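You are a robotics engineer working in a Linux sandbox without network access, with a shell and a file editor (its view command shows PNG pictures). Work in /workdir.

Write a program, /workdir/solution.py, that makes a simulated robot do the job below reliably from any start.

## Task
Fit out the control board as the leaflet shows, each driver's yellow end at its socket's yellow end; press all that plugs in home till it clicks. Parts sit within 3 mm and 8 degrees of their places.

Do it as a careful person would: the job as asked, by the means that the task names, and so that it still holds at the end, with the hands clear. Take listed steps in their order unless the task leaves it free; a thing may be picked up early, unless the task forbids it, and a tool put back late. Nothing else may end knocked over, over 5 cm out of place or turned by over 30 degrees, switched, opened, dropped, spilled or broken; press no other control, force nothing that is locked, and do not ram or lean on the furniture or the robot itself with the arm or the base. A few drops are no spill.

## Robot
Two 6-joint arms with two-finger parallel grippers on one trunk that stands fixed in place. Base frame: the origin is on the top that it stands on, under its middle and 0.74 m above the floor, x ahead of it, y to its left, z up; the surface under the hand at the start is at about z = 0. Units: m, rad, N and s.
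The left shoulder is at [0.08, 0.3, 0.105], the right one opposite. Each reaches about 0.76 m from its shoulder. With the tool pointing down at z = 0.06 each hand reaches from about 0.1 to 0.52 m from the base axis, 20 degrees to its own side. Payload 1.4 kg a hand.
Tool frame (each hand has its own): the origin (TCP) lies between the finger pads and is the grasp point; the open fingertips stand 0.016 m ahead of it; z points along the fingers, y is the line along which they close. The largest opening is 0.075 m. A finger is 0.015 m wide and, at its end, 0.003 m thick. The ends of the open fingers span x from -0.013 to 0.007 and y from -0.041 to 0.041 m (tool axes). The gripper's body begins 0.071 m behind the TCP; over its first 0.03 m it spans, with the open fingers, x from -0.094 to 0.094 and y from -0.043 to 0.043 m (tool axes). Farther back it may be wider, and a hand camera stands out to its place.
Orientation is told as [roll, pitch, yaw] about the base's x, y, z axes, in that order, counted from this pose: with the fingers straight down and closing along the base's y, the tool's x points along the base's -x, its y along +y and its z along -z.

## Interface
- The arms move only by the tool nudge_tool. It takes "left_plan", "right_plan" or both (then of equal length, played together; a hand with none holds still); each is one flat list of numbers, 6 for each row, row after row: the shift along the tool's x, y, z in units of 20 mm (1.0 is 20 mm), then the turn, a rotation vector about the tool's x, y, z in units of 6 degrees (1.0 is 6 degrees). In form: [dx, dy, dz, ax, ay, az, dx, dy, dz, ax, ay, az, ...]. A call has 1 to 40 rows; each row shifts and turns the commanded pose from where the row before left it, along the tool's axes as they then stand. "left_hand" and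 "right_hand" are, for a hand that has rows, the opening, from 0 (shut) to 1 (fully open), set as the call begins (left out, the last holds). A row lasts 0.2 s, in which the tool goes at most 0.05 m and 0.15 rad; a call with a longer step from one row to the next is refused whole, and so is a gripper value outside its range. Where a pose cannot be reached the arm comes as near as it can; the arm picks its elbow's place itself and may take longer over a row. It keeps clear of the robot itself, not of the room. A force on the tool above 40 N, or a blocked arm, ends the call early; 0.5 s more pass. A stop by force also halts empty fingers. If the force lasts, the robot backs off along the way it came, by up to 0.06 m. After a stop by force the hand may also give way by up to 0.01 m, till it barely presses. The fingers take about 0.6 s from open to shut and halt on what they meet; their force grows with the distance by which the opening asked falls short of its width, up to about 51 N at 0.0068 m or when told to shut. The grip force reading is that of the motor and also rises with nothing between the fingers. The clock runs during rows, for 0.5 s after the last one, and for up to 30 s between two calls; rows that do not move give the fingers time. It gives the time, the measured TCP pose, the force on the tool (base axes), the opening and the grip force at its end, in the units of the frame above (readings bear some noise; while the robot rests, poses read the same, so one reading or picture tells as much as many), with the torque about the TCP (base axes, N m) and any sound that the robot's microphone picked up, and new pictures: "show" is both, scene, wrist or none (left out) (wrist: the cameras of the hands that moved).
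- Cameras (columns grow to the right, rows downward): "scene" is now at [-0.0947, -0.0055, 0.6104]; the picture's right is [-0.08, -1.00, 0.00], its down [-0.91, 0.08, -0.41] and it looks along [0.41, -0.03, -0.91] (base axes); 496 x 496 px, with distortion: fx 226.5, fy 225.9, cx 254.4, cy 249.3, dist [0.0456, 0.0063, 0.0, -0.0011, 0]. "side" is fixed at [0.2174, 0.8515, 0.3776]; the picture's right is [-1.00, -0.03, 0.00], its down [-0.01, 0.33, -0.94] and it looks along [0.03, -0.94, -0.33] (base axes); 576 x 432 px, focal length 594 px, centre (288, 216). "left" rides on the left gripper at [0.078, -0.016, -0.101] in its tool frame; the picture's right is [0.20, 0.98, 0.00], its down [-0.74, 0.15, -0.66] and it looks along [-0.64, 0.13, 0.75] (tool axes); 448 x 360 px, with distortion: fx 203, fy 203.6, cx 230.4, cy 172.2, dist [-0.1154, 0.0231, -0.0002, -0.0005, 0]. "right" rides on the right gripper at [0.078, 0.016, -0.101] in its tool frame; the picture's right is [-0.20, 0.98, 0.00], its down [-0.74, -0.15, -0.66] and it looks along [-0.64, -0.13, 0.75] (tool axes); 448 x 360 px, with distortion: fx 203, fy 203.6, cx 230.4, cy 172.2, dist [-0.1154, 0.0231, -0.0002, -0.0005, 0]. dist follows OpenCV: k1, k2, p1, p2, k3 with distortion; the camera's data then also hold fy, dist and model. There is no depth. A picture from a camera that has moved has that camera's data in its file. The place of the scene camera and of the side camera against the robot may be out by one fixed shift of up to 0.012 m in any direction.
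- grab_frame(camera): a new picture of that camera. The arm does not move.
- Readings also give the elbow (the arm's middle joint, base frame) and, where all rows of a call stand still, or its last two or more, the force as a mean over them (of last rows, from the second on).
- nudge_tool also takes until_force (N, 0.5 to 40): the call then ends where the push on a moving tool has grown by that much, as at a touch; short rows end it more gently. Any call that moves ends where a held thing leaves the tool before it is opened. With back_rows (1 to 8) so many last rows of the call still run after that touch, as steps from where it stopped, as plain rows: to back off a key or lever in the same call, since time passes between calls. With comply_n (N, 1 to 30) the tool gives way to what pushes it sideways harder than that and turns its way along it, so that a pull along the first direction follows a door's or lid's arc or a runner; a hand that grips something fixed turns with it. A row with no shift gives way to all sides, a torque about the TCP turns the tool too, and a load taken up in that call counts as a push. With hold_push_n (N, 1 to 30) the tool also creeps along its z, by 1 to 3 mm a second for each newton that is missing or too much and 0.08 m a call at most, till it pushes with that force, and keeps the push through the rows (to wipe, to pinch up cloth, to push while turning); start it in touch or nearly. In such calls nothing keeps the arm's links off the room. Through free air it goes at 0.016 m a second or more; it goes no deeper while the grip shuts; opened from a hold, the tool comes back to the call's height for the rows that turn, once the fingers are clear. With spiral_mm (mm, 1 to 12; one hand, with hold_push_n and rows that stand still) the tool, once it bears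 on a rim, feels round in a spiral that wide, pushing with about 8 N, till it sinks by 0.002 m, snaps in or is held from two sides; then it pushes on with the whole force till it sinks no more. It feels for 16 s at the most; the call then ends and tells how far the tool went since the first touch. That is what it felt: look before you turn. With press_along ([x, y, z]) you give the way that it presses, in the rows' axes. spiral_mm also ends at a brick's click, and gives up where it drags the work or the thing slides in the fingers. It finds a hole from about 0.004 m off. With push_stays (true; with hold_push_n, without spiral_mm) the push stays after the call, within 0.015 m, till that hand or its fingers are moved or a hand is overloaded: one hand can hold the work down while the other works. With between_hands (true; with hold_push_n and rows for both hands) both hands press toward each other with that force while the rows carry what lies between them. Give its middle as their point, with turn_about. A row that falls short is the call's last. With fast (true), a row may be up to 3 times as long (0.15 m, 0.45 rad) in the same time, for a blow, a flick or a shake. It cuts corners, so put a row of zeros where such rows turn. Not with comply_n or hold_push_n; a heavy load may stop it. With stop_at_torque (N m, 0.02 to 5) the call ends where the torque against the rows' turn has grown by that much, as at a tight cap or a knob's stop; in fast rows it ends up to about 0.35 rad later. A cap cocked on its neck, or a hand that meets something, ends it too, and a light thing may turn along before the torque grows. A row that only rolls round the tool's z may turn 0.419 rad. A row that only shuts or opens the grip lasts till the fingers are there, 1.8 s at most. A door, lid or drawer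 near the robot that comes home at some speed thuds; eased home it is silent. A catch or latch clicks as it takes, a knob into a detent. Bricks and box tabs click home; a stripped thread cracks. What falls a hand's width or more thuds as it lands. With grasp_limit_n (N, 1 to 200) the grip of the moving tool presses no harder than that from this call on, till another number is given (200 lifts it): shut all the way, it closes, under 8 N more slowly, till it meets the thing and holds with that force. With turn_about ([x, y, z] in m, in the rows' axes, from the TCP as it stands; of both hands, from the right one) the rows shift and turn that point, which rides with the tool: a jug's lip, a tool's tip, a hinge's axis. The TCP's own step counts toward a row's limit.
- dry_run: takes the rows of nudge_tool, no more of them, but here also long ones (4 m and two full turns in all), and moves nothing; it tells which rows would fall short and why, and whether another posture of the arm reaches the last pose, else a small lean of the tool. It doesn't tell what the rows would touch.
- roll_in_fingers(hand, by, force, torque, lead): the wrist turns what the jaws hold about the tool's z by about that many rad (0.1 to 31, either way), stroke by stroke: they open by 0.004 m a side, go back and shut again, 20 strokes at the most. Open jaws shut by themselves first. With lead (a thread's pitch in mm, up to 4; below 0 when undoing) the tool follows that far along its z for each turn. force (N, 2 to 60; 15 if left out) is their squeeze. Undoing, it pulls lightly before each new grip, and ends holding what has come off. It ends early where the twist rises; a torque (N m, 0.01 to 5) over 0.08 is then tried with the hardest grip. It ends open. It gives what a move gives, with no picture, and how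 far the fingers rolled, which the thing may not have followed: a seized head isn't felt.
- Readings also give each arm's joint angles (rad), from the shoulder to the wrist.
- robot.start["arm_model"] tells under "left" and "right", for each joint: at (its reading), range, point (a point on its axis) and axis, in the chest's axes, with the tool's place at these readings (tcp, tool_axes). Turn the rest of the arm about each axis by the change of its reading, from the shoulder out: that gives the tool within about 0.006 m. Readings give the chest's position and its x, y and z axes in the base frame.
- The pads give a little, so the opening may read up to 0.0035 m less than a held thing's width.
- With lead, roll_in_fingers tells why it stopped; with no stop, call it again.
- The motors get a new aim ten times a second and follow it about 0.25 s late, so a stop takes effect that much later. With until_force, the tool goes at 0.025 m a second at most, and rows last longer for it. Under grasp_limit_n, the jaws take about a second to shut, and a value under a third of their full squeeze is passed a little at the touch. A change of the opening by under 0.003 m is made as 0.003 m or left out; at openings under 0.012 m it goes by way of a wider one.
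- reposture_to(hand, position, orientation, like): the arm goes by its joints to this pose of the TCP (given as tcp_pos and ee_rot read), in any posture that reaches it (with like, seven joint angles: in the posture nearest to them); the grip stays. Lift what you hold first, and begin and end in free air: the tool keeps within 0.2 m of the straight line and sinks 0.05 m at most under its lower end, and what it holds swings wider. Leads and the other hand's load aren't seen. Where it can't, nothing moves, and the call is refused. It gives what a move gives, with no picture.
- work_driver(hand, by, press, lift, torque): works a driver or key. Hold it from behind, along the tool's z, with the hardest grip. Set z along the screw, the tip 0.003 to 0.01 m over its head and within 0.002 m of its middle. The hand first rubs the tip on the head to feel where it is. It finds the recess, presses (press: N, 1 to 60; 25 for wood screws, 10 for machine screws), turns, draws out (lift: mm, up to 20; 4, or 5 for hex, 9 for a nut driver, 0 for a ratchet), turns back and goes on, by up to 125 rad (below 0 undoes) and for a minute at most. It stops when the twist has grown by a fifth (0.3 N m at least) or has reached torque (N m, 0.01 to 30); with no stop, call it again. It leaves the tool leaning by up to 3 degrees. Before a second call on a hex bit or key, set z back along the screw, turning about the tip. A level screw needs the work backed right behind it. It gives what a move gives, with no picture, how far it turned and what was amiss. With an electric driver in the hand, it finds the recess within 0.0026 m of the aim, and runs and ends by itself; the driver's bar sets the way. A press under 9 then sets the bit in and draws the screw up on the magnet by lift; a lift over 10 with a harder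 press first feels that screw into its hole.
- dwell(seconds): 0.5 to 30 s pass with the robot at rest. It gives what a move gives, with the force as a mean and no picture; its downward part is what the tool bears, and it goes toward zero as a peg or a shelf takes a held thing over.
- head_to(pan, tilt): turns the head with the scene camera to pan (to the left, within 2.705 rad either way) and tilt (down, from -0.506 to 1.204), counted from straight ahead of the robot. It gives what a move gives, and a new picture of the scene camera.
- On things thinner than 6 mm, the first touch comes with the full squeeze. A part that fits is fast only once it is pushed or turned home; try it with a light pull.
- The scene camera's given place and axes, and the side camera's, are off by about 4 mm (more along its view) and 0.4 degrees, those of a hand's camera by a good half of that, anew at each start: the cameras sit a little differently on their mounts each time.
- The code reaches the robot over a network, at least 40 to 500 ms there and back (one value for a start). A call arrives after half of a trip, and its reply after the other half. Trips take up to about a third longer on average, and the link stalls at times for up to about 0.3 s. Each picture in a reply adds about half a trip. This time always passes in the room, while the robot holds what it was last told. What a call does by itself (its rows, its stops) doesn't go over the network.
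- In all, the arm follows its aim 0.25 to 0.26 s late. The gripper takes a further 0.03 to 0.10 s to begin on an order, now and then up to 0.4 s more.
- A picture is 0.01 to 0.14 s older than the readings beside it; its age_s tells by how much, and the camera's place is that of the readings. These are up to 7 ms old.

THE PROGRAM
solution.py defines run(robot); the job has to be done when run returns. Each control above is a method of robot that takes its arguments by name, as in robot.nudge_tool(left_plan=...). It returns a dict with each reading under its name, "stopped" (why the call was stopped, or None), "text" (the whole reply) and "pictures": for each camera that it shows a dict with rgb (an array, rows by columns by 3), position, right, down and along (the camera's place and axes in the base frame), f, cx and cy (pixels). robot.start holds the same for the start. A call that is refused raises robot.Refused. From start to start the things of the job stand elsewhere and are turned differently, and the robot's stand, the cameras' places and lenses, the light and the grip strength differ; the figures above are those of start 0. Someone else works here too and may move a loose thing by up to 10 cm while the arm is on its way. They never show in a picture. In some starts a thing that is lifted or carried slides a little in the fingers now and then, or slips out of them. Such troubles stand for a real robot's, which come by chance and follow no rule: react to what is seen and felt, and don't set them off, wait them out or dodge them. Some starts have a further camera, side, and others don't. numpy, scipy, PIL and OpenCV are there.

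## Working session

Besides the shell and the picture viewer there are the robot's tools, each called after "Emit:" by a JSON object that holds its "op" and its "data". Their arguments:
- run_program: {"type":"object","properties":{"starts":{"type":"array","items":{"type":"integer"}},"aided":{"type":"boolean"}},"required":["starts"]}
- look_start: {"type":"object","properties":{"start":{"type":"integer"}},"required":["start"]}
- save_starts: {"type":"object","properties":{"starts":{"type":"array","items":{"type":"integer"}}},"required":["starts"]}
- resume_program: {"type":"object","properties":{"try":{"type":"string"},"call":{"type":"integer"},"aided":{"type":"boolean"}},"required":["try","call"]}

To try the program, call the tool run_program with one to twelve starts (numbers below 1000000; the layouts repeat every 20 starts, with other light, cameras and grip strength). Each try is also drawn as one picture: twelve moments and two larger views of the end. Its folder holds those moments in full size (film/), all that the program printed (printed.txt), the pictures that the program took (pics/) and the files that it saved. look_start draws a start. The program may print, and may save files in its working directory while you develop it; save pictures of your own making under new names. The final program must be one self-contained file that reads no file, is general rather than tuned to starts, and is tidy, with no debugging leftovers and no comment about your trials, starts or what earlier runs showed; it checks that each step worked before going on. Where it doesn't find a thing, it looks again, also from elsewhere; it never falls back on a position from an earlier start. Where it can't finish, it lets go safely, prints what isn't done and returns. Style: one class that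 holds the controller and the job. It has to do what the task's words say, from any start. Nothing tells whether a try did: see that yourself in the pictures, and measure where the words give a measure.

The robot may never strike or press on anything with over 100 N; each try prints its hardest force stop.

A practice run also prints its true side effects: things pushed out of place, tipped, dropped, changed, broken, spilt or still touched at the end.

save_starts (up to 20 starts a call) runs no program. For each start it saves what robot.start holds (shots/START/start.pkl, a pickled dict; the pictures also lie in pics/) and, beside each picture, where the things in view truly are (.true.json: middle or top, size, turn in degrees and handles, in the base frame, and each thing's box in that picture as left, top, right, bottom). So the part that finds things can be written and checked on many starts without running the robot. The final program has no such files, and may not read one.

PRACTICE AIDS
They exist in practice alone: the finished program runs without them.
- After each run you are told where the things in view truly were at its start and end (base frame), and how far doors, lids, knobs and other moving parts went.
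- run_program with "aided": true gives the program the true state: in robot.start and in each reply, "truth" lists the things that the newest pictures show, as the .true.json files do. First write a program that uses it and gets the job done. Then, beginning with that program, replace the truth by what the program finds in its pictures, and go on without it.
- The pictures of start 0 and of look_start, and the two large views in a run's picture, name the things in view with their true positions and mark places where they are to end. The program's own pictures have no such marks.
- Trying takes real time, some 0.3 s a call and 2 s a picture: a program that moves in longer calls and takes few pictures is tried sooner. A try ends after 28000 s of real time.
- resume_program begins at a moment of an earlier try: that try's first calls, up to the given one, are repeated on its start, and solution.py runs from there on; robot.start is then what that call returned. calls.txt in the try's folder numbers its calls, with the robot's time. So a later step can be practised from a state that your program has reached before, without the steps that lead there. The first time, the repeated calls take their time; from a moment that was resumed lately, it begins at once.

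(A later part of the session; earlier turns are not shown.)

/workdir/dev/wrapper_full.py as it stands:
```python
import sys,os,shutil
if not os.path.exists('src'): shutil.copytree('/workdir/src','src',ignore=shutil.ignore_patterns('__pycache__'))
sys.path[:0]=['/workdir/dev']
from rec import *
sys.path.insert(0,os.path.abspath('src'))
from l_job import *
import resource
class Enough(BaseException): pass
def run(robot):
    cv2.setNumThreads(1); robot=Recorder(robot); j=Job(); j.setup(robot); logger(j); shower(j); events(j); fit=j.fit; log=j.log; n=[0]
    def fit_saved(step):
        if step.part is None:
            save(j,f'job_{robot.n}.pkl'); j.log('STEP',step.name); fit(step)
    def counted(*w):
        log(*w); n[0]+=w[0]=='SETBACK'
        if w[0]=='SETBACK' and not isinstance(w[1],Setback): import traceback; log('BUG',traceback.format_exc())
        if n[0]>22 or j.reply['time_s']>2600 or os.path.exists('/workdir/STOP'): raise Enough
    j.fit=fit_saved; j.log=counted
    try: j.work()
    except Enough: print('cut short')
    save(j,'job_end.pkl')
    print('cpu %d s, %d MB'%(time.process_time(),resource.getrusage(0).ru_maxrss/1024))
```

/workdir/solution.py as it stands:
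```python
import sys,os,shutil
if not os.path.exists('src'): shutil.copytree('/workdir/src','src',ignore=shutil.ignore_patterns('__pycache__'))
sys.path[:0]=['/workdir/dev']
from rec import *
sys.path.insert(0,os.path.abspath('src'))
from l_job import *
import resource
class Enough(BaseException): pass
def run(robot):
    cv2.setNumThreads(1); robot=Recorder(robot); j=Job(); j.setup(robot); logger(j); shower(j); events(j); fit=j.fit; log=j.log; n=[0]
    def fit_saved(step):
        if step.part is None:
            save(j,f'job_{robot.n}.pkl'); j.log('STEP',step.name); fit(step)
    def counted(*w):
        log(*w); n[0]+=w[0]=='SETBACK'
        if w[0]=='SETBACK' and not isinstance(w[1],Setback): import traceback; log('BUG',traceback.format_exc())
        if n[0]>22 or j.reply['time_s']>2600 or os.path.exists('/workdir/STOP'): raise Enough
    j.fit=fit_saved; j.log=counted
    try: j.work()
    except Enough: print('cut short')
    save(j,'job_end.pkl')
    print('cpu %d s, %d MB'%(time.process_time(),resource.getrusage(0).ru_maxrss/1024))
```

```bash
cd /workdir/dev; cat fake.py | head -90; V=1 timeout 500 python3 dry.py 17 2>&1 | grep -n -B6 -A2 "SETBACK" | head -70
```

```text
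"""Kinematic stand-in for the robot, drawn with my own models."""
from rec import *
from e_filter import *
import json,copy
def truth(s):
    out=[]
    for c in ('scene','left','right'):
        for t in json.load(open(f'/workdir/shots/{s}/pics/000_{c}.true.json'))['things']:
            if not any(t['name']==u['name'] and t['centre']==u['centre'] for u in out): out.append(t)
    return out
class Fake:
    class Refused(Exception): pass
    def __init__(s,n,seed=0):
        st=pickle.load(open(f'/workdir/shots/{n}/start.pkl','rb')); s.st=st; s.rng=np.random.default_rng(seed); s.t=0; s.calls=0; s.pics=0
        s.j=j=Job(); j.setup(Record(start=st)); j.things=[]; s.aim={h:tool_reading(st,h) for h in HANDS}
        for h in HANDS: j.state[FIRST[h]+OFFSET]=s.rng.normal(size=6)*.015; j.state[FIRST[h]+MOUNT]=s.rng.normal(size=6)*.002
        def add(name,shape,X): t=Record(name=name,shape=shape,X=X,holder=None,cells=np.arange(0)); j.things.append(t); return t
        fz=['red','blue','green']; lf=False
        for t in truth(n):
            c=np.array(t['centre']); Rz=spin(Z_AXIS,np.radians(t['yaw'])); X=pose(Rz,[*c[:2],0]); nm=t['name']
            if nm=='control board': s.board=add(nm,board_shape(),shifted(X,.0029*Z_AXIS)); yb=c[1]
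            elif nm=='leaflet': lf=add(nm,solid([wedge((0,0,193,-210,210),(267,186,195,-210,210),'paper')]),X@pose(spin(Z_AXIS,np.pi/2),[0,-.0965,0]))
            elif nm=='parts board': add(nm,parts_board_shape('left' if t['size'][0]<.23 else 'right'),X)
            else:
                sh={'axis':lambda:driver_shape('blue'),'extr':lambda:driver_shape('red'),'blad':lambda:fuse_shape(fz.pop().replace('red','scarlet')),'bed ':relay_shape,'radi':radio_shape,'memo':stick_shape,'fan ':bridge_shape}[nm[:4]]()
                tl=np.radians(t['tilt']); R=Rz@(spin(X_AXIS,tl) if nm[:4] in('memo','fan ') or t['tilt']>150 else spin(Y_AXIS,tl))
                if nm[:4]=='memo': R=Rz@spin(X_AXIS,tl)
                add(nm,sh,pose(R,c-R@sh.middle))
        if not lf: add('leaflet',solid([wedge((0,0,193,-210,210),(267,186,195,-210,210),'paper')]),pose(p=[s.board.X[0,3]+.16,yb+.05,0]))
        s.start=s.reply(('scene',)+HANDS)
    def picture(s,name):
        s.pics+=1; j=s.j; p=dict(s.st['pictures'][name]); v=j.view_of(name,p); C=j.camera(v); lens=v.lens; win=np.array([(0,0),lens.size])
        shapes=[(t.shape,j.where(t)) for t in j.things]+j.arm_shapes('left')+j.arm_shapes('right')
        img=np.zeros((lens.size[1]*2,lens.size[0]*2,3),F32)+PAINT['wood']; best=np.zeros(img.shape[:2],F32)
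        for sh,X in shapes:
            w=window_of(lens,carry(inv(C)@X,sh.verts),30)
            if np.diff(w,axis=0).min()<1: continue
            k,n=render(lens,w,sh,inv(C)@X); m=n>crop(best,w,2)
            up=[1,1]+[.72+.28*([-X[2,0],X[2,0],-X[2,1],X[2,1],-X[2,2],X[2,2],0][min(q[1],6)]) for q in sh.keys[2:]]
            col=sh.colours*np.array(up,F32)[:,None]; col[1]=50; crop(img,w,2)[m]=col[k[m]]; crop(best,w,2)[m]=n[m]
        p['rgb']=np.clip(blur(halved(img),.6)+s.rng.normal(size=v.rgb.shape)*2,0,255).astype(np.uint8)
        if name!='scene':
            G=tool_at(name,j.q[name])@j.mounts[name]; p.update(position=G[:3,3],right=G[:3,0],down=G[:3,1],along=G[:3,2])
        return p
    def reply(s,show=(),**more):
        r=dict(stopped=None,text='',time_s=s.t,pictures={n:s.picture(n) for n in show})
        for h in HANDS:
            M=tool_at(h,s.j.q[h]); R=M[:3,:3]@DOWN
            r.update({h+'_tcp_pos':M[:3,3],h+'_ee_rot':[np.arctan2(R[2,1],R[2,2]),-np.arcsin(R[2,0]),np.arctan2(R[1,0],R[0,0])],h+'_gripper_width':s.j.opening[h],
                      h+'_contact_force':[0,0,0],h+'_mean force':[0,0,0],h+'_gripper_force':40 if any(t.holder==h for t in s.j.things) else 0})
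        r.update(more); return r
    def grab_frame(s,camera): return dict(pictures={camera:s.picture(camera)})
    def fingers(s,h,w):
        j=s.j; M=j.tool(h)
        for t in j.things:
            if getattr(t.shape,'skin',None) is None: continue
            X=inv(M)@j.where(t); P=carry(X,t.shape.skin); P=P[(P[:,2]<.0152)&(P[:,2]>-.02)&(P[:,0]<.007)&(P[:,0]>-.0053+(P[:,2]-.0137)*.89)&(abs(P[:,1])<j.opening[h]/2+.002)]
            if len(P) and np.ptp(P[:,1])>w:
                if not any(u.holder==OTHER[h] for u in [t]): X[1,3]-=(P[:,1].max()+P[:,1].min())/2
                t.also=t.holder if t.holder not in(None,h) else getattr(t,'also',None); t.X,t.holder=X,h; j.opening[h]=np.ptp(P[:,1])-.001; return
            if t.holder==h: t.X,t.holder=j.where(t),None
        j.opening[h]=w
    def nudge_tool(s,show=None,**kw):
        s.calls+=1; moved=[]
        for h in HANDS:
            if h+'_plan' not in kw: continue
            rows=np.reshape(kw[h+'_plan'],(-1,6)); moved.append(h); s.t+=.2*len(rows)+.7
            assert 1<=len(rows)<=40 and norm(rows[:,:3]).max()<=2.5 and norm(rows[:,3:]).max()*np.radians(6)<=.15,(len(rows),norm(rows[:,:3]).max(),norm(rows[:,3:]).max())
            if h+'_hand' in kw: s.fingers(h,kw[h+'_hand']*.075)
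            for r in rows:
                s.aim[h]=s.aim[h]@pose(rot(r[3:]*np.radians(6)),r[:3]*.02); q,room=joints_for(h,s.aim[h])
                if room<-.03: print('FAKE: out of reach',h,q,room); s.aim[h]=tool_at(h,s.j.q[h]); break
                s.j.q[h]=q
        return s.reply({'wrist':moved,'both':moved+['scene'],'scene':['scene']}.get(show,()))
92-grasp left reach 0.23029932339272774 room 2.924695611000061
93-settle left 0 [-0. -0.  0.  0.  0.  0.]
94-grasp left reach 0.23029932339272774 room 2.924695611000061
95-settle left 1 [-0. -0.  0.  0.  0.  0.]
96-shut left 16.650004680316727 14.0 40 [ 0. -0. -0.]
97-the left hand has missed the driver
98:SETBACK the left hand has missed the driver
99-PLAN Z2 driver 4.77356788852088 ['right', 'left'] [0.24 2.35]
100-grasp left reach 0.3279802172986914 room 1.7669722437858582
--
103-grasp left reach 0.3279802172986914 room 1.7669722437858582
104-settle left 0 [-0. -0. -0.  0.  0.  0.]
105-grasp left reach 0.3279802172986914 room 1.7669722437858582
106-settle left 1 [-0. -0. -0.  0.  0.  0.]
107-shut left 0.0 13.000000000000002 0 [ 0. -0.  0.]
108-the left hand has missed the driver
109:SETBACK the left hand has missed the driver
110-PLAN Z2 driver 6.403468004554126 ['right', 'left'] [0.24 3.91]
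111-grasp left reach 0.19730030931441522 room 1.9109845161437988
--
114-grasp left reach 0.19730030931441522 room 1.9109845161437988
115-settle left 0 [ 0. -0.  0.  0.  0.  0.]
116-grasp left reach 0.19730030931441522 room 1.9109845161437988
117-settle left 1 [ 0. -0.  0.  0.  0.  0.]
118-shut left 0.0 20.3 0 [-0.  0.  0.]
119-the left hand has missed the driver
120:SETBACK the left hand has missed the driver
121-PLAN Z2 driver 7.307064959225382 ['right', 'left'] [0.24 4.46]
122-grasp left reach 0.30355496339750765 room 0.988353043794632
--
125-grasp left reach 0.30355496339750765 room 0.988353043794632
126-settle left 0 [-0. -0. -0.  0.  0.  0.]
127-grasp left reach 0.30355496339750765 room 0.988353043794632
128-settle left 1 [-0. -0. -0.  0.  0.  0.]
129-shut left 0.0 13.000000000000002 0 [0. 0. 0.]
130-the left hand has missed the driver
131:SETBACK the left hand has missed the driver
132-settle right 1 [-0. -0. -0.  0.  0.  0.]
133-PLAN Z2 driver 3.6020183897470175 ['right', 'left'] [1.02 0.95]
--
325-settle right 1 [-0. -0. -0.  0.  0.  0.]
326-settle left 1 [ 0.  0. -0.  0.  0.  0.]
327-PECK [0. 0.] [-0.   0.   9.5  0.   0.   0. ]
328-END memory stick True True [-0.   0.  -1.5  0.   0.   0. ]
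329-PLAN fan bridge 0.6502461013879901 ['right'] [0.65]
330-the left hand finds no clear way
331:SETBACK the left hand finds no clear way
332-PLAN fan bridge 0.6502461013879901 ['right'] [0.65]
333-grasp right reach 0.5901136706160643 room 22.88287505507469
```

```bash
cd /workdir; cmp solution.py dev/wrapper_full.py && echo same; ls STOP 2>/dev/null; df -h /workdir | tail -1; du -sh runs
```

```text
same
/dev/vda        252G  9.4G   72G  12% /
4.3G	runs
```

Emit:
{"op": "run_program", "data": {"starts": [41,42,43,46,47,48,49,50,51,53,54,56]}}

```text
start 41: the program ran to its end; ended at 2134 s after 1277 calls; force stops 0; side effects: none; picture: runs/023_start41/film.png
truly, at the start (base frame, m): control board middle [0.366, -0.05, 0.03], turned 10.0 degrees; fan bridge middle [0.517, -0.367, 0.025], turned -51.0 degrees; axis driver module middle [0.248, 0.265, 0.011], turned -176.0 degrees; axis driver module middle [0.519, 0.347, 0.011], turned 53.0 degrees; axis driver module middle [0.362, 0.16, 0.017], turned 169.0 degrees; axis driver module middle [0.468, 0.123, 0.008], turned -74.0 degrees; extruder driver module middle [0.552, 0.167, 0.012], turned 4.0 degrees; blade fuse middle [0.374, -0.261, 0.011], turned -104.0 degrees; blade fuse middle [0.356, -0.421, 0.011], turned -20.0 degrees; blade fuse middle [0.29, -0.202, 0.011], turned -179.0 degrees; bed relay middle [0.482, 0.25, 0.023], turned 22.0 degrees; radio card middle [0.452, 0.204, 0.033], turned -84.0 degrees; memory stick middle [0.337, -0.382, 0.02], turned -89.0 degrees; parts board middle [0.394, -0.302, 0.01], turned -89.0 degrees; parts board middle [0.387, 0.253, 0.01], turned -84.0 degrees; leaflet middle [0.668, -0.016, 0.133], turned -86.0 degrees
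truly, at the end (base frame, m): control board middle [0.366, -0.05, 0.03], turned 10.0 degrees; fan bridge middle [0.361, -0.025, 0.066], turned 10.0 degrees; axis driver module middle [0.291, -0.036, 0.056], turned 10.0 degrees; axis driver module middle [0.326, -0.031, 0.056], turned 10.0 degrees; axis driver module middle [0.362, -0.025, 0.056], turned 10.0 degrees; axis driver module middle [0.397, -0.019, 0.056], turned 10.0 degrees; extruder driver module middle [0.433, -0.013, 0.056], turned 10.0 degrees; blade fuse middle [0.286, -0.107, 0.056], turned -170.0 degrees; blade fuse middle [0.318, -0.102, 0.056], turned -170.0 degrees; blade fuse middle [0.35, -0.097, 0.056], turned -171.0 degrees; bed relay middle [0.395, -0.089, 0.062], turned 9.0 degrees; radio card middle [0.444, -0.08, 0.065], turned -170.0 degrees; memory stick middle [0.472, -0.135, 0.021], turned 10.0 degrees; parts board middle [0.394, -0.302, 0.01], turned -89.0 degrees; parts board middle [0.386, 0.252, 0.01], turned -84.0 degrees
the right hand is held off the driver
the left hand is held off the driver
the right hand is held off the driver
the right hand is held off the driver
the right hand is held off the fuse
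the right hand is held off the radio
the right hand has missed the radio
the right hand has missed the radio
the stick sits askew in the fingers
the left hand has no room to take the stick
the stick is not where it was
All parts are fitted.
cpu 255 s, 213 MB

start 42: the program ran to its end; ended at 2011 s after 1180 calls; force stops 0; side effects: none; picture: runs/023_start42/film.png
truly, at the start (base frame, m): control board middle [0.391, 0.031, 0.03], turned 77.0 degrees; fan bridge middle [0.452, -0.371, 0.025], turned -102.0 degrees; axis driver module middle [0.185, 0.349, 0.008], turned -51.0 degrees; axis driver module middle [0.263, 0.254, 0.017], turned 11.0 degrees; axis driver module middle [0.471, 0.364, 0.017], turned -63.0 degrees; axis driver module middle [0.336, 0.238, 0.017], turned 22.0 degrees; extruder driver module middle [0.42, 0.397, 0.017], turned 173.0 degrees; blade fuse middle [0.302, -0.259, 0.011], turned -87.0 degrees; blade fuse middle [0.383, -0.379, 0.011], turned -47.0 degrees; blade fuse middle [0.33, -0.219, 0.011], turned -52.0 degrees; bed relay middle [0.416, 0.213, 0.023], turned -57.0 degrees; radio card middle [0.422, 0.253, 0.033], turned -88.0 degrees; memory stick middle [0.279, -0.346, 0.02], turned -106.0 degrees; parts board middle [0.36, 0.305, 0.01], turned -88.0 degrees; parts board middle [0.357, -0.286, 0.01], turned -106.0 degrees; leaflet middle [0.63, 0.06, 0.133], turned -89.0 degrees
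truly, at the end (base frame, m): control board middle [0.391, 0.031, 0.03], turned 77.0 degrees; fan bridge middle [0.365, 0.037, 0.066], turned 77.0 degrees; axis driver module middle [0.357, 0.002, 0.056], turned 77.0 degrees; axis driver module middle [0.374, 0.072, 0.056], turned 77.0 degrees; axis driver module middle [0.349, -0.033, 0.056], turned 77.0 degrees; axis driver module middle [0.366, 0.037, 0.056], turned 77.0 degrees; extruder driver module middle [0.382, 0.107, 0.054], turned 77.0 degrees; blade fuse middle [0.427, -0.002, 0.056], turned 76.0 degrees; bed relay middle [0.438, 0.042, 0.062], turned 76.0 degrees; radio card middle [0.449, 0.091, 0.065], turned -103.0 degrees; memory stick middle [0.51, 0.095, 0.022], turned -103.0 degrees; parts board middle [0.357, -0.285, 0.01], turned -106.0 degrees; parts board middle [0.36, 0.305, 0.01], turned -88.0 degrees
the driver is not where it was
the right hand is held off the driver
the left hand is held off the fuse
the left hand is held off the fuse
the left hand is held off the fuse
All parts are fitted.
cpu 249 s, 209 MB

start 43: the program ran to its end; ended at 2601 s after 1544 calls; force stops 0; side effects: cb stick is still touched; picture: runs/023_start43/film.png
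truly, at the start (base frame, m): control board middle [0.415, 0.135, 0.03], turned -90.0 degrees; fan bridge middle [0.494, -0.202, 0.025], turned -50.0 degrees; axis driver module middle [0.268, 0.553, 0.008], turned 19.0 degrees; axis driver module middle [0.45, 0.487, 0.017], turned -142.0 degrees; axis driver module middle [0.342, 0.435, 0.017], turned 60.0 degrees; axis driver module middle [0.381, 0.357, 0.017], turned 67.0 degrees; extruder driver module middle [0.262, 0.403, 0.011], turned 179.0 degrees; blade fuse middle [0.346, -0.021, 0.006], turned 90.0 degrees; blade fuse middle [0.356, -0.182, 0.011], turned 7.0 degrees; blade fuse middle [0.319, -0.098, 0.011], turned 139.0 degrees; bed relay middle [0.507, 0.403, 0.023], turned 2.0 degrees; radio card middle [0.449, 0.345, 0.033], turned -94.0 degrees; memory stick middle [0.337, -0.235, 0.02], turned -90.0 degrees; parts board middle [0.395, -0.155, 0.01], turned -90.0 degrees; parts board middle [0.393, 0.404, 0.01], turned -94.0 degrees
truly, at the end (base frame, m): control board middle [0.415, 0.135, 0.03], turned -90.0 degrees; fan bridge middle [0.494, -0.202, 0.025], turned -50.0 degrees; axis driver module middle [0.44, 0.207, 0.056], turned -90.0 degrees; axis driver module middle [0.44, 0.099, 0.056], turned -90.0 degrees; axis driver module middle [0.44, 0.135, 0.056], turned -90.0 degrees; axis driver module middle [0.44, 0.171, 0.056], turned -90.0 degrees; blade fuse middle [0.371, 0.191, 0.056], turned 91.0 degrees; bed relay middle [0.372, 0.113, 0.062], turned -90.0 degrees; radio card middle [0.371, 0.063, 0.065], turned -89.0 degrees; memory stick middle [0.293, 0.044, 0.038], turned -79.0 degrees; parts board middle [0.395, -0.155, 0.01], turned -90.0 degrees; parts board middle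 [0.394, 0.404, 0.01], turned -94.0 degrees; leaflet middle [0.666, 0.17, 0.133], turned -92.0 degrees
the left hand is held off the driver
the left hand is held off the driver
the right hand is held off the driver
the left hand has missed the fuse
the left hand has missed the fuse
the right hand has no room to take the relay
the stick is held off its socket
the left hand is held off the stick
the stick is held off its socket
the right hand is held off the stick
cut short
cpu 310 s, 232 MB

start 46: the program ran to its end; ended at 2607 s after 1110 calls; force stops 0; side effects: none; picture: runs/023_start46/film.png
truly, at the start (base frame, m): control board middle [0.298, 0.109, 0.03], turned -18.0 degrees; fan bridge middle [0.411, -0.214, 0.025], turned -84.0 degrees; axis driver module middle [0.182, 0.49, 0.011], turned 18.0 degrees; axis driver module middle [0.399, 0.312, 0.017], turned -75.0 degrees; axis driver module middle [0.303, 0.276, 0.017], turned 160.0 degrees; axis driver module middle [0.183, 0.34, 0.017], turned -48.0 degrees; extruder driver module middle [0.267, 0.301, 0.017], turned -85.0 degrees; blade fuse middle [0.161, -0.181, 0.002], turned -129.0 degrees; blade fuse middle [0.269, -0.238, 0.011], turned -115.0 degrees; blade fuse middle [0.298, -0.058, 0.002], turned 41.0 degrees; bed relay middle [0.364, 0.362, 0.023], turned 7.0 degrees; radio card middle [0.355, 0.3, 0.033], turned -90.0 degrees; memory stick middle [0.237, -0.285, 0.02], turned -90.0 degrees; parts board middle [0.295, 0.355, 0.01], turned -90.0 degrees; parts board middle [0.295, -0.205, 0.01], turned -90.0 degrees; leaflet middle [0.568, 0.052, 0.133], turned -92.0 degrees
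truly, at the end (base frame, m): control board middle [0.298, 0.109, 0.03], turned -18.0 degrees; fan bridge middle [0.411, -0.214, 0.025], turned -84.0 degrees; axis driver module middle [0.68, 0.495, 0.008], turned -73.0 degrees; axis driver module middle [0.272, 0.145, 0.056], turned -18.0 degrees; axis driver module middle [0.238, 0.156, 0.056], turned -18.0 degrees; axis driver module middle [0.306, 0.134, 0.056], turned -19.0 degrees; extruder driver module middle [0.267, 0.301, 0.017], turned -85.0 degrees; blade fuse middle [0.161, -0.181, 0.002], turned -129.0 degrees; blade fuse middle [0.269, -0.238, 0.011], turned -115.0 degrees; blade fuse middle [0.298, -0.058, 0.002], turned 41.0 degrees; bed relay middle [0.364, 0.362, 0.023], turned 14.0 degrees; radio card middle [0.355, 0.3, 0.033], turned -90.0 degrees; memory stick middle [0.237, -0.285, 0.02], turned -90.0 degrees; parts board middle [0.295, -0.205, 0.01], turned -90.0 degrees; parts board middle [0.295, 0.355, 0.01], turned -90.0 degrees
the driver has slipped out of the fingers
the blue driver is not found
the blue driver is not found
the blue driver is not found
the blue driver is not found
the blue driver is not found
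the blue driver is not found
the blue driver is not found
cut short
cpu 481 s, 224 MB

start 47: the program ran to its end; ended at 2142 s after 1480 calls; force stops 0; side effects: none; picture: runs/023_start47/film.png
truly, at the start (base frame, m): control board middle [0.359, -0.001, 0.03], turned -177.0 degrees; fan bridge middle [0.503, -0.27, 0.025], turned 75.0 degrees; axis driver module middle [0.235, 0.266, 0.008], turned -172.0 degrees; axis driver module middle [0.405, 0.227, 0.017], turned 28.0 degrees; axis driver module middle [0.404, 0.178, 0.017], turned 146.0 degrees; axis driver module middle [0.382, 0.373, 0.011], turned 132.0 degrees; extruder driver module middle [0.282, 0.155, 0.017], turned 37.0 degrees; blade fuse middle [0.307, -0.201, 0.011], turned -121.0 degrees; blade fuse middle [0.413, -0.363, 0.011], turned 33.0 degrees; blade fuse middle [0.281, -0.165, 0.002], turned -47.0 degrees; bed relay middle [0.532, 0.251, 0.018], turned 13.0 degrees; radio card middle [0.453, 0.196, 0.033], turned -92.0 degrees; memory stick middle [0.345, -0.384, 0.02], turned -89.0 degrees; parts board middle [0.402, -0.302, 0.01], turned -89.0 degrees; parts board middle [0.395, 0.253, 0.01], turned -92.0 degrees; leaflet middle [0.675, 0.016, 0.133], turned -91.0 degrees
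truly, at the end (base frame, m): control board middle [0.359, -0.001, 0.03], turned -177.0 degrees; fan bridge middle [0.361, -0.027, 0.066], turned 3.0 degrees; axis driver module middle [0.432, -0.024, 0.056], turned -177.0 degrees; axis driver module middle [0.324, -0.029, 0.056], turned -177.0 degrees; axis driver module middle [0.396, -0.026, 0.056], turned -177.0 degrees; axis driver module middle [0.36, -0.027, 0.056], turned -177.0 degrees; extruder driver module middle [0.288, -0.03, 0.056], turned -177.0 degrees; blade fuse middle [0.445, 0.046, 0.056], turned -177.0 degrees; blade fuse middle [0.413, 0.045, 0.056], turned -177.0 degrees; blade fuse middle [0.381, 0.044, 0.056], turned -177.0 degrees; bed relay middle [0.335, 0.041, 0.062], turned -177.0 degrees; radio card middle [0.285, 0.038, 0.065], turned -178.0 degrees; memory stick middle [0.264, 0.096, 0.022], turned 3.0 degrees; parts board middle [0.402, -0.302, 0.01], turned -89.0 degrees; parts board middle [0.395, 0.253, 0.01], turned -92.0 degrees
the left hand is held off the fuse
the hands find no place to meet
the left hand is held off the fuse
the left hand falls short of its goal
the radio does not go in
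the radio is held off its socket
the right hand has missed the radio
the right hand has missed the radio
All parts are fitted.
cpu 291 s, 208 MB

start 48: the program ran to its end; ended at 2149 s after 1459 calls; force stops 1, the hardest at 43 N; side effects: none; picture: runs/023_start48/film.png
truly, at the start (base frame, m): control board middle [0.345, 0.036, 0.03], turned -25.0 degrees; fan bridge middle [0.416, -0.289, 0.025], turned 87.0 degrees; axis driver module middle [0.241, 0.411, 0.008], turned -23.0 degrees; axis driver module middle [0.28, 0.19, 0.012], turned -84.0 degrees; axis driver module middle [0.352, 0.229, 0.017], turned 126.0 degrees; axis driver module middle [0.415, 0.236, 0.017], turned -166.0 degrees; extruder driver module middle [0.429, 0.383, 0.017], turned 157.0 degrees; blade fuse middle [0.291, -0.202, 0.011], turned 124.0 degrees; blade fuse middle [0.33, -0.358, 0.011], turned 34.0 degrees; blade fuse middle [0.342, -0.2, 0.011], turned -38.0 degrees; bed relay middle [0.337, 0.399, 0.023], turned 88.0 degrees; radio card middle [0.455, 0.25, 0.033], turned -90.0 degrees; memory stick middle [0.331, -0.325, 0.02], turned -87.0 degrees; parts board middle [0.395, 0.305, 0.01], turned -90.0 degrees; parts board middle [0.385, -0.242, 0.01], turned -87.0 degrees; leaflet middle [0.664, 0.04, 0.133], turned -94.0 degrees
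truly, at the end (base frame, m): control board middle [0.343, 0.036, 0.03], turned -25.0 degrees; fan bridge middle [0.354, 0.06, 0.066], turned -26.0 degrees; axis driver module middle [0.289, 0.09, 0.056], turned -25.0 degrees; axis driver module middle [0.322, 0.075, 0.056], turned -25.0 degrees; axis driver module middle [0.354, 0.059, 0.056], turned -25.0 degrees; axis driver module middle [0.387, 0.044, 0.056], turned -25.0 degrees; extruder driver module middle [0.419, 0.028, 0.056], turned -26.0 degrees; blade fuse middle [0.245, 0.036, 0.056], turned -25.0 degrees; blade fuse middle [0.274, 0.022, 0.056], turned 154.0 degrees; blade fuse middle [0.303, 0.008, 0.056], turned -25.0 degrees; bed relay middle [0.344, -0.012, 0.062], turned -27.0 degrees; radio card middle [0.39, -0.034, 0.065], turned -26.0 degrees; memory stick middle [0.381, -0.094, 0.022], turned -25.0 degrees; parts board middle [0.395, 0.305, 0.01], turned -90.0 degrees; parts board middle [0.385, -0.242, 0.01], turned -87.0 degrees
the right hand is held off the driver
the left hand was stopped: stopped in row 1 (left hand): the force on the tool passed its limit at 43 N (the readings are from after the stop); the commanded pose is now the measured one
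the right hand is held off the driver
the right hand has missed the radio
All parts are fitted.
cpu 240 s, 204 MB

start 49: the program ran to its end; ended at 2380 s after 1324 calls; force stops 0; side effects: none; picture: runs/023_start49/film.png
truly, at the start (base frame, m): control board middle [0.385, 0.16, 0.03], turned 89.0 degrees; fan bridge middle [0.456, -0.211, 0.019], turned 72.0 degrees; axis driver module middle [0.243, 0.496, 0.017], turned -86.0 degrees; axis driver module middle [0.187, 0.406, 0.008], turned -120.0 degrees; axis driver module middle [0.37, 0.435, 0.017], turned 48.0 degrees; axis driver module middle [0.488, 0.397, 0.011], turned -2.0 degrees; extruder driver module middle [0.449, 0.361, 0.017], turned 18.0 degrees; blade fuse middle [0.298, -0.032, 0.011], turned 102.0 degrees; blade fuse middle [0.216, -0.135, 0.002], turned 62.0 degrees; blade fuse middle [0.228, -0.08, 0.011], turned 152.0 degrees; bed relay middle [0.377, 0.484, 0.023], turned 13.0 degrees; radio card middle [0.404, 0.355, 0.033], turned -91.0 degrees; memory stick middle [0.293, -0.225, 0.02], turned -88.0 degrees; parts board middle [0.348, -0.143, 0.01], turned -88.0 degrees; parts board middle [0.345, 0.411, 0.01], turned -91.0 degrees
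truly, at the end (base frame, m): control board middle [0.297, 0.153, 0.03], turned 90.0 degrees; fan bridge middle [0.271, 0.153, 0.066], turned 90.0 degrees; axis driver module middle [0.271, 0.189, 0.056], turned 90.0 degrees; axis driver module middle [0.271, 0.153, 0.056], turned 90.0 degrees; axis driver module middle [0.271, 0.117, 0.056], turned 90.0 degrees; axis driver module middle [0.271, 0.081, 0.056], turned 90.0 degrees; extruder driver module middle [0.27, 0.225, 0.056], turned 91.0 degrees; blade fuse middle [0.341, 0.065, 0.056], turned 91.0 degrees; blade fuse middle [0.34, 0.129, 0.056], turned -89.0 degrees; bed relay middle [0.34, 0.175, 0.062], turned 89.0 degrees; radio card middle [0.339, 0.225, 0.065], turned -89.0 degrees; memory stick middle [0.397, 0.244, 0.022], turned -90.0 degrees; parts board middle [0.345, 0.411, 0.01], turned -91.0 degrees; parts board middle [0.348, -0.143, 0.01], turned -88.0 degrees; leaflet middle [0.625, 0.22, 0.133], turned -90.0 degrees
the control board has been moved
the right hand is held off the driver
the right hand is held off the driver
the right hand is held off the driver
the right hand is held off the driver
the left hand is held off the fuse
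the left hand is held off the fuse
the hands find no place to meet
All parts are fitted.
cpu 331 s, 271 MB

start 50: the program ran to its end; ended at 2607 s after 1591 calls; force stops 0; side effects: cb stick is still touched; picture: runs/023_start50/film.png
truly, at the start (base frame, m): control board middle [0.365, -0.015, 0.03], turned -90.0 degrees; fan bridge middle [0.371, -0.183, 0.025], turned 179.0 degrees; axis driver module middle [0.215, 0.338, 0.013], turned 120.0 degrees; axis driver module middle [0.237, 0.159, 0.017], turned -177.0 degrees; axis driver module middle [0.357, 0.352, 0.017], turned -58.0 degrees; axis driver module middle [0.483, 0.186, 0.01], turned -23.0 degrees; extruder driver module middle [0.373, 0.272, 0.017], turned -22.0 degrees; blade fuse middle [0.267, -0.252, 0.011], turned -54.0 degrees; blade fuse middle [0.359, -0.269, 0.011], turned -172.0 degrees; blade fuse middle [0.319, -0.242, 0.011], turned -149.0 degrees; bed relay middle [0.359, 0.203, 0.023], turned -75.0 degrees; radio card middle [0.405, 0.2, 0.033], turned -90.0 degrees; memory stick middle [0.287, -0.385, 0.02], turned -90.0 degrees; parts board middle [0.345, 0.255, 0.01], turned -90.0 degrees; parts board middle [0.345, -0.305, 0.01], turned -90.0 degrees; leaflet middle [0.62, -0.009, 0.133], turned -89.0 degrees
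truly, at the end (base frame, m): control board middle [0.373, -0.015, 0.03], turned -87.0 degrees; fan bridge middle [0.371, -0.183, 0.025], turned 179.0 degrees; axis driver module middle [0.4, -0.05, 0.056], turned -87.0 degrees; axis driver module middle [0.397, 0.022, 0.056], turned -87.0 degrees; axis driver module middle [0.398, -0.014, 0.056], turned -87.0 degrees; axis driver module middle [0.395, 0.058, 0.056], turned -87.0 degrees; extruder driver module middle [0.402, -0.086, 0.056], turned -87.0 degrees; blade fuse middle [0.326, 0.07, 0.056], turned -87.0 degrees; blade fuse middle [0.327, 0.038, 0.056], turned -86.0 degrees; blade fuse middle [0.328, 0.006, 0.056], turned 94.0 degrees; bed relay middle [0.331, -0.039, 0.062], turned 93.0 degrees; radio card middle [0.333, -0.089, 0.065], turned -88.0 degrees; memory stick middle [0.261, -0.109, 0.054], turned 93.0 degrees; parts board middle [0.345, -0.305, 0.01], turned -90.0 degrees; leaflet middle [0.62, -0.009, 0.133], turned -89.0 degrees; parts board middle [0.345, 0.255, 0.01], turned -90.0 degrees
the driver has slipped out of the fingers
the left hand is held off the fuse
the right hand has missed the radio
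the control board has been moved
the left hand has no room to take the stick
the right hand cannot back the control board
the left hand finds no clear way
the right hand has missed the stick
the left hand is held off the stick
the left hand has no room to take the stick
the left hand is held off the stick
the stick sits askew in the fingers
cut short
cpu 409 s, 212 MB

start 51: the program ran to its end; ended at 2612 s after 1778 calls; force stops 0; side effects: cb stick is still touched; picture: runs/023_start51/film.png
truly, at the start (base frame, m): control board middle [0.386, -0.077, 0.03], turned -179.0 degrees; fan bridge middle [0.481, -0.446, 0.025], turned 89.0 degrees; axis driver module middle [0.283, 0.353, 0.008], turned -10.0 degrees; axis driver module middle [0.493, 0.18, 0.017], turned -35.0 degrees; axis driver module middle [0.48, 0.082, 0.01], turned -71.0 degrees; axis driver module middle [0.538, 0.148, 0.011], turned 19.0 degrees; extruder driver module middle [0.323, 0.163, 0.017], turned 39.0 degrees; blade fuse middle [0.289, -0.271, 0.009], turned 176.0 degrees; blade fuse middle [0.471, -0.275, 0.011], turned 73.0 degrees; blade fuse middle [0.27, -0.21, 0.002], turned 113.0 degrees; bed relay middle [0.437, 0.298, 0.023], turned 102.0 degrees; radio card middle [0.457, 0.147, 0.033], turned -84.0 degrees; memory stick middle [0.34, -0.468, 0.02], turned -95.0 degrees; parts board middle [0.392, 0.196, 0.01], turned -84.0 degrees; parts board middle [0.404, -0.393, 0.01], turned -95.0 degrees; leaflet middle [0.667, -0.074, 0.133], turned -90.0 degrees
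truly, at the end (base frame, m): control board middle [0.386, -0.075, 0.03], turned -180.0 degrees; fan bridge middle [0.481, -0.446, 0.025], turned 89.0 degrees; axis driver module middle [0.35, -0.102, 0.056], turned -180.0 degrees; axis driver module middle [0.386, -0.102, 0.056], turned -180.0 degrees; axis driver module middle [0.458, -0.101, 0.056], turned -180.0 degrees; axis driver module middle [0.422, -0.102, 0.056], turned -180.0 degrees; extruder driver module middle [0.314, -0.101, 0.057], turned 180.0 degrees; blade fuse middle [0.474, -0.032, 0.056], turned 1.0 degrees; blade fuse middle [0.442, -0.032, 0.056], turned -179.0 degrees; blade fuse middle [0.41, -0.032, 0.056], turned 1.0 degrees; bed relay middle [0.364, -0.033, 0.062], turned 0.0 degrees; radio card middle [0.314, -0.033, 0.065], turned 179.0 degrees; memory stick middle [0.255, 0.035, 0.196], turned -179.0 degrees; parts board middle [0.391, 0.197, 0.01], turned -85.0 degrees; leaflet middle [0.667, -0.074, 0.133], turned -90.0 degrees
the left hand is held off the driver
the left hand is held off the driver
the right hand is held off the driver
the left hand is held off the driver
the right hand is held off the fuse
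the left hand is held off the fuse
the left hand is held off the fuse
the left hand is held off the stick
the left hand cannot back the control board
the stick is held off its socket
the left hand is held off the stick
the stick is not where it was
the stick is not where it was
the left hand is held off the stick
the left hand cannot back the control board
cut short
cpu 424 s, 254 MB

start 53: the program ran to its end; ended at 2476 s after 1309 calls; force stops 0; side effects: none; picture: runs/023_start53/film.png
truly, at the start (base frame, m): control board middle [0.397, 0.116, 0.03], turned -166.0 degrees; fan bridge middle [0.515, -0.23, 0.029], turned -85.0 degrees; axis driver module middle [0.255, 0.361, 0.011], turned -162.0 degrees; axis driver module middle [0.471, 0.344, 0.017], turned 37.0 degrees; axis driver module middle [0.377, 0.321, 0.017], turned 10.0 degrees; axis driver module middle [0.423, 0.382, 0.017], turned -61.0 degrees; extruder driver module middle [0.381, 0.476, 0.011], turned 59.0 degrees; blade fuse middle [0.33, -0.104, 0.011], turned -55.0 degrees; blade fuse middle [0.461, -0.248, 0.011], turned 65.0 degrees; blade fuse middle [0.313, -0.053, 0.002], turned 155.0 degrees; bed relay middle [0.526, 0.437, 0.02], turned 0.0 degrees; radio card middle [0.455, 0.3, 0.033], turned -90.0 degrees; memory stick middle [0.349, -0.297, 0.02], turned -86.0 degrees; parts board middle [0.395, 0.355, 0.01], turned -90.0 degrees; parts board middle [0.401, -0.213, 0.01], turned -86.0 degrees; leaflet middle [0.676, 0.102, 0.133], turned -89.0 degrees
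truly, at the end (base frame, m): control board middle [0.397, 0.116, 0.03], turned -166.0 degrees; fan bridge middle [0.403, 0.091, 0.066], turned 14.0 degrees; axis driver module middle [0.473, 0.108, 0.056], turned -166.0 degrees; axis driver module middle [0.403, 0.09, 0.056], turned -166.0 degrees; axis driver module middle [0.438, 0.099, 0.056], turned -166.0 degrees; axis driver module middle [0.368, 0.082, 0.056], turned -166.0 degrees; extruder driver module middle [0.333, 0.074, 0.056], turned -166.0 degrees; blade fuse middle [0.472, 0.179, 0.056], turned 14.0 degrees; blade fuse middle [0.441, 0.17, 0.056], turned -167.0 degrees; blade fuse middle [0.41, 0.164, 0.056], turned 13.0 degrees; bed relay middle [0.366, 0.152, 0.062], turned 14.0 degrees; radio card middle [0.317, 0.141, 0.065], turned -166.0 degrees; memory stick middle [0.286, 0.193, 0.022], turned 14.0 degrees; parts board middle [0.396, 0.351, 0.01], turned -91.0 degrees; parts board middle [0.401, -0.213, 0.01], turned -86.0 degrees
the left hand is held off the driver
the fuse is not where it was
the left hand is held off the fuse
the left hand finds no clear way
the left hand finds no clear way
the left hand finds no clear way
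the left hand is held off the bridge
the bridge has slipped out of the fingers
All parts are fitted.
cpu 310 s, 215 MB

start 54: the program ran to its end; ended at 1677 s after 1033 calls; force stops 0; side effects: none; picture: runs/023_start54/film.png
truly, at the start (base frame, m): control board middle [0.31, 0.007, 0.03], turned -5.0 degrees; fan bridge middle [0.419, -0.296, 0.025], turned -101.0 degrees; axis driver module middle [0.215, 0.404, 0.012], turned 178.0 degrees; axis driver module middle [0.437, 0.215, 0.017], turned -93.0 degrees; axis driver module middle [0.484, 0.373, 0.011], turned 6.0 degrees; axis driver module middle [0.373, 0.284, 0.017], turned -171.0 degrees; extruder driver module middle [0.256, 0.276, 0.017], turned -101.0 degrees; blade fuse middle [0.217, -0.117, 0.002], turned -50.0 degrees; blade fuse middle [0.254, -0.405, 0.002], turned -142.0 degrees; blade fuse middle [0.242, -0.222, 0.011], turned -32.0 degrees; bed relay middle [0.327, 0.396, 0.023], turned 79.0 degrees; radio card middle [0.399, 0.247, 0.033], turned -92.0 degrees; memory stick middle [0.287, -0.335, 0.02], turned -90.0 degrees; parts board middle [0.341, 0.304, 0.01], turned -92.0 degrees; parts board middle [0.345, -0.255, 0.01], turned -90.0 degrees; leaflet middle [0.619, 0.087, 0.133], turned -88.0 degrees
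truly, at the end (base frame, m): control board middle [0.31, 0.007, 0.03], turned -5.0 degrees; fan bridge middle [0.312, 0.033, 0.066], turned -5.0 degrees; axis driver module middle [0.348, 0.029, 0.056], turned -5.0 degrees; axis driver module middle [0.276, 0.036, 0.056], turned -5.0 degrees; axis driver module middle [0.24, 0.039, 0.056], turned -5.0 degrees; axis driver module middle [0.312, 0.032, 0.056], turned -5.0 degrees; extruder driver module middle [0.384, 0.027, 0.056], turned -5.0 degrees; blade fuse middle [0.219, -0.028, 0.056], turned -4.0 degrees; blade fuse middle [0.251, -0.031, 0.056], turned -4.0 degrees; blade fuse middle [0.282, -0.033, 0.056], turned -4.0 degrees; bed relay middle [0.328, -0.038, 0.063], turned -5.0 degrees; radio card middle [0.378, -0.042, 0.065], turned 176.0 degrees; memory stick middle [0.391, -0.101, 0.022], turned -5.0 degrees; parts board middle [0.341, 0.304, 0.01], turned -92.0 degrees; parts board middle [0.345, -0.255, 0.01], turned -90.0 degrees
the right hand is held off the driver
the right hand is held off the driver
the right hand is held off the driver
the stick sits askew in the fingers
All parts are fitted.
cpu 234 s, 212 MB

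start 56: the program ran to its end; ended at 2269 s after 1358 calls; force stops 0; side effects: none; picture: runs/023_start56/film.png
truly, at the start (base frame, m): control board middle [0.302, 0.103, 0.03], turned -84.0 degrees; fan bridge middle [0.422, -0.296, 0.025], turned -44.0 degrees; axis driver module middle [0.179, 0.487, 0.008], turned 66.0 degrees; axis driver module middle [0.346, 0.496, 0.008], turned 56.0 degrees; axis driver module middle [0.244, 0.305, 0.017], turned 117.0 degrees; axis driver module middle [0.186, 0.295, 0.017], turned -104.0 degrees; extruder driver module middle [0.273, 0.261, 0.017], turned 60.0 degrees; blade fuse middle [0.166, -0.15, 0.002], turned 77.0 degrees; blade fuse middle [0.268, -0.254, 0.011], turned 148.0 degrees; blade fuse middle [0.17, -0.064, 0.002], turned -170.0 degrees; bed relay middle [0.379, 0.352, 0.023], turned 87.0 degrees; radio card middle [0.355, 0.3, 0.033], turned -90.0 degrees; memory stick middle [0.239, -0.304, 0.02], turned -91.0 degrees; parts board middle [0.295, 0.355, 0.01], turned -90.0 degrees; parts board middle [0.298, -0.225, 0.01], turned -91.0 degrees; leaflet middle [0.571, 0.056, 0.133], turned -93.0 degrees
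truly, at the end (base frame, m): control board middle [0.302, 0.103, 0.03], turned -84.0 degrees; fan bridge middle [0.327, 0.105, 0.066], turned 96.0 degrees; axis driver module middle [0.32, 0.177, 0.056], turned -84.0 degrees; axis driver module middle [0.323, 0.141, 0.056], turned -84.0 degrees; axis driver module middle [0.331, 0.07, 0.056], turned -84.0 degrees; axis driver module middle [0.327, 0.106, 0.056], turned -84.0 degrees; extruder driver module middle [0.334, 0.034, 0.056], turned -84.0 degrees; blade fuse middle [0.25, 0.186, 0.056], turned 97.0 degrees; blade fuse middle [0.253, 0.154, 0.056], turned 97.0 degrees; blade fuse middle [0.256, 0.122, 0.056], turned -85.0 degrees; bed relay middle [0.261, 0.077, 0.062], turned -85.0 degrees; radio card middle [0.266, 0.027, 0.065], turned -83.0 degrees; memory stick middle [0.21, 0.004, 0.022], turned 95.0 degrees; parts board middle [0.295, 0.355, 0.01], turned -90.0 degrees; parts board middle [0.298, -0.225, 0.01], turned -91.0 degrees; leaflet middle [0.571, 0.056, 0.133], turned -93.0 degrees
the right hand is held off the driver
the left hand is held off the fuse
the left hand is held off the fuse
the left hand is held off the fuse
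the hands find no place to meet
the right hand is held off the fuse
the right hand is held off the fuse
the right hand is held off the fuse
the left hand is held off the stick
All parts are fitted.
cpu 312 s, 274 MB
```

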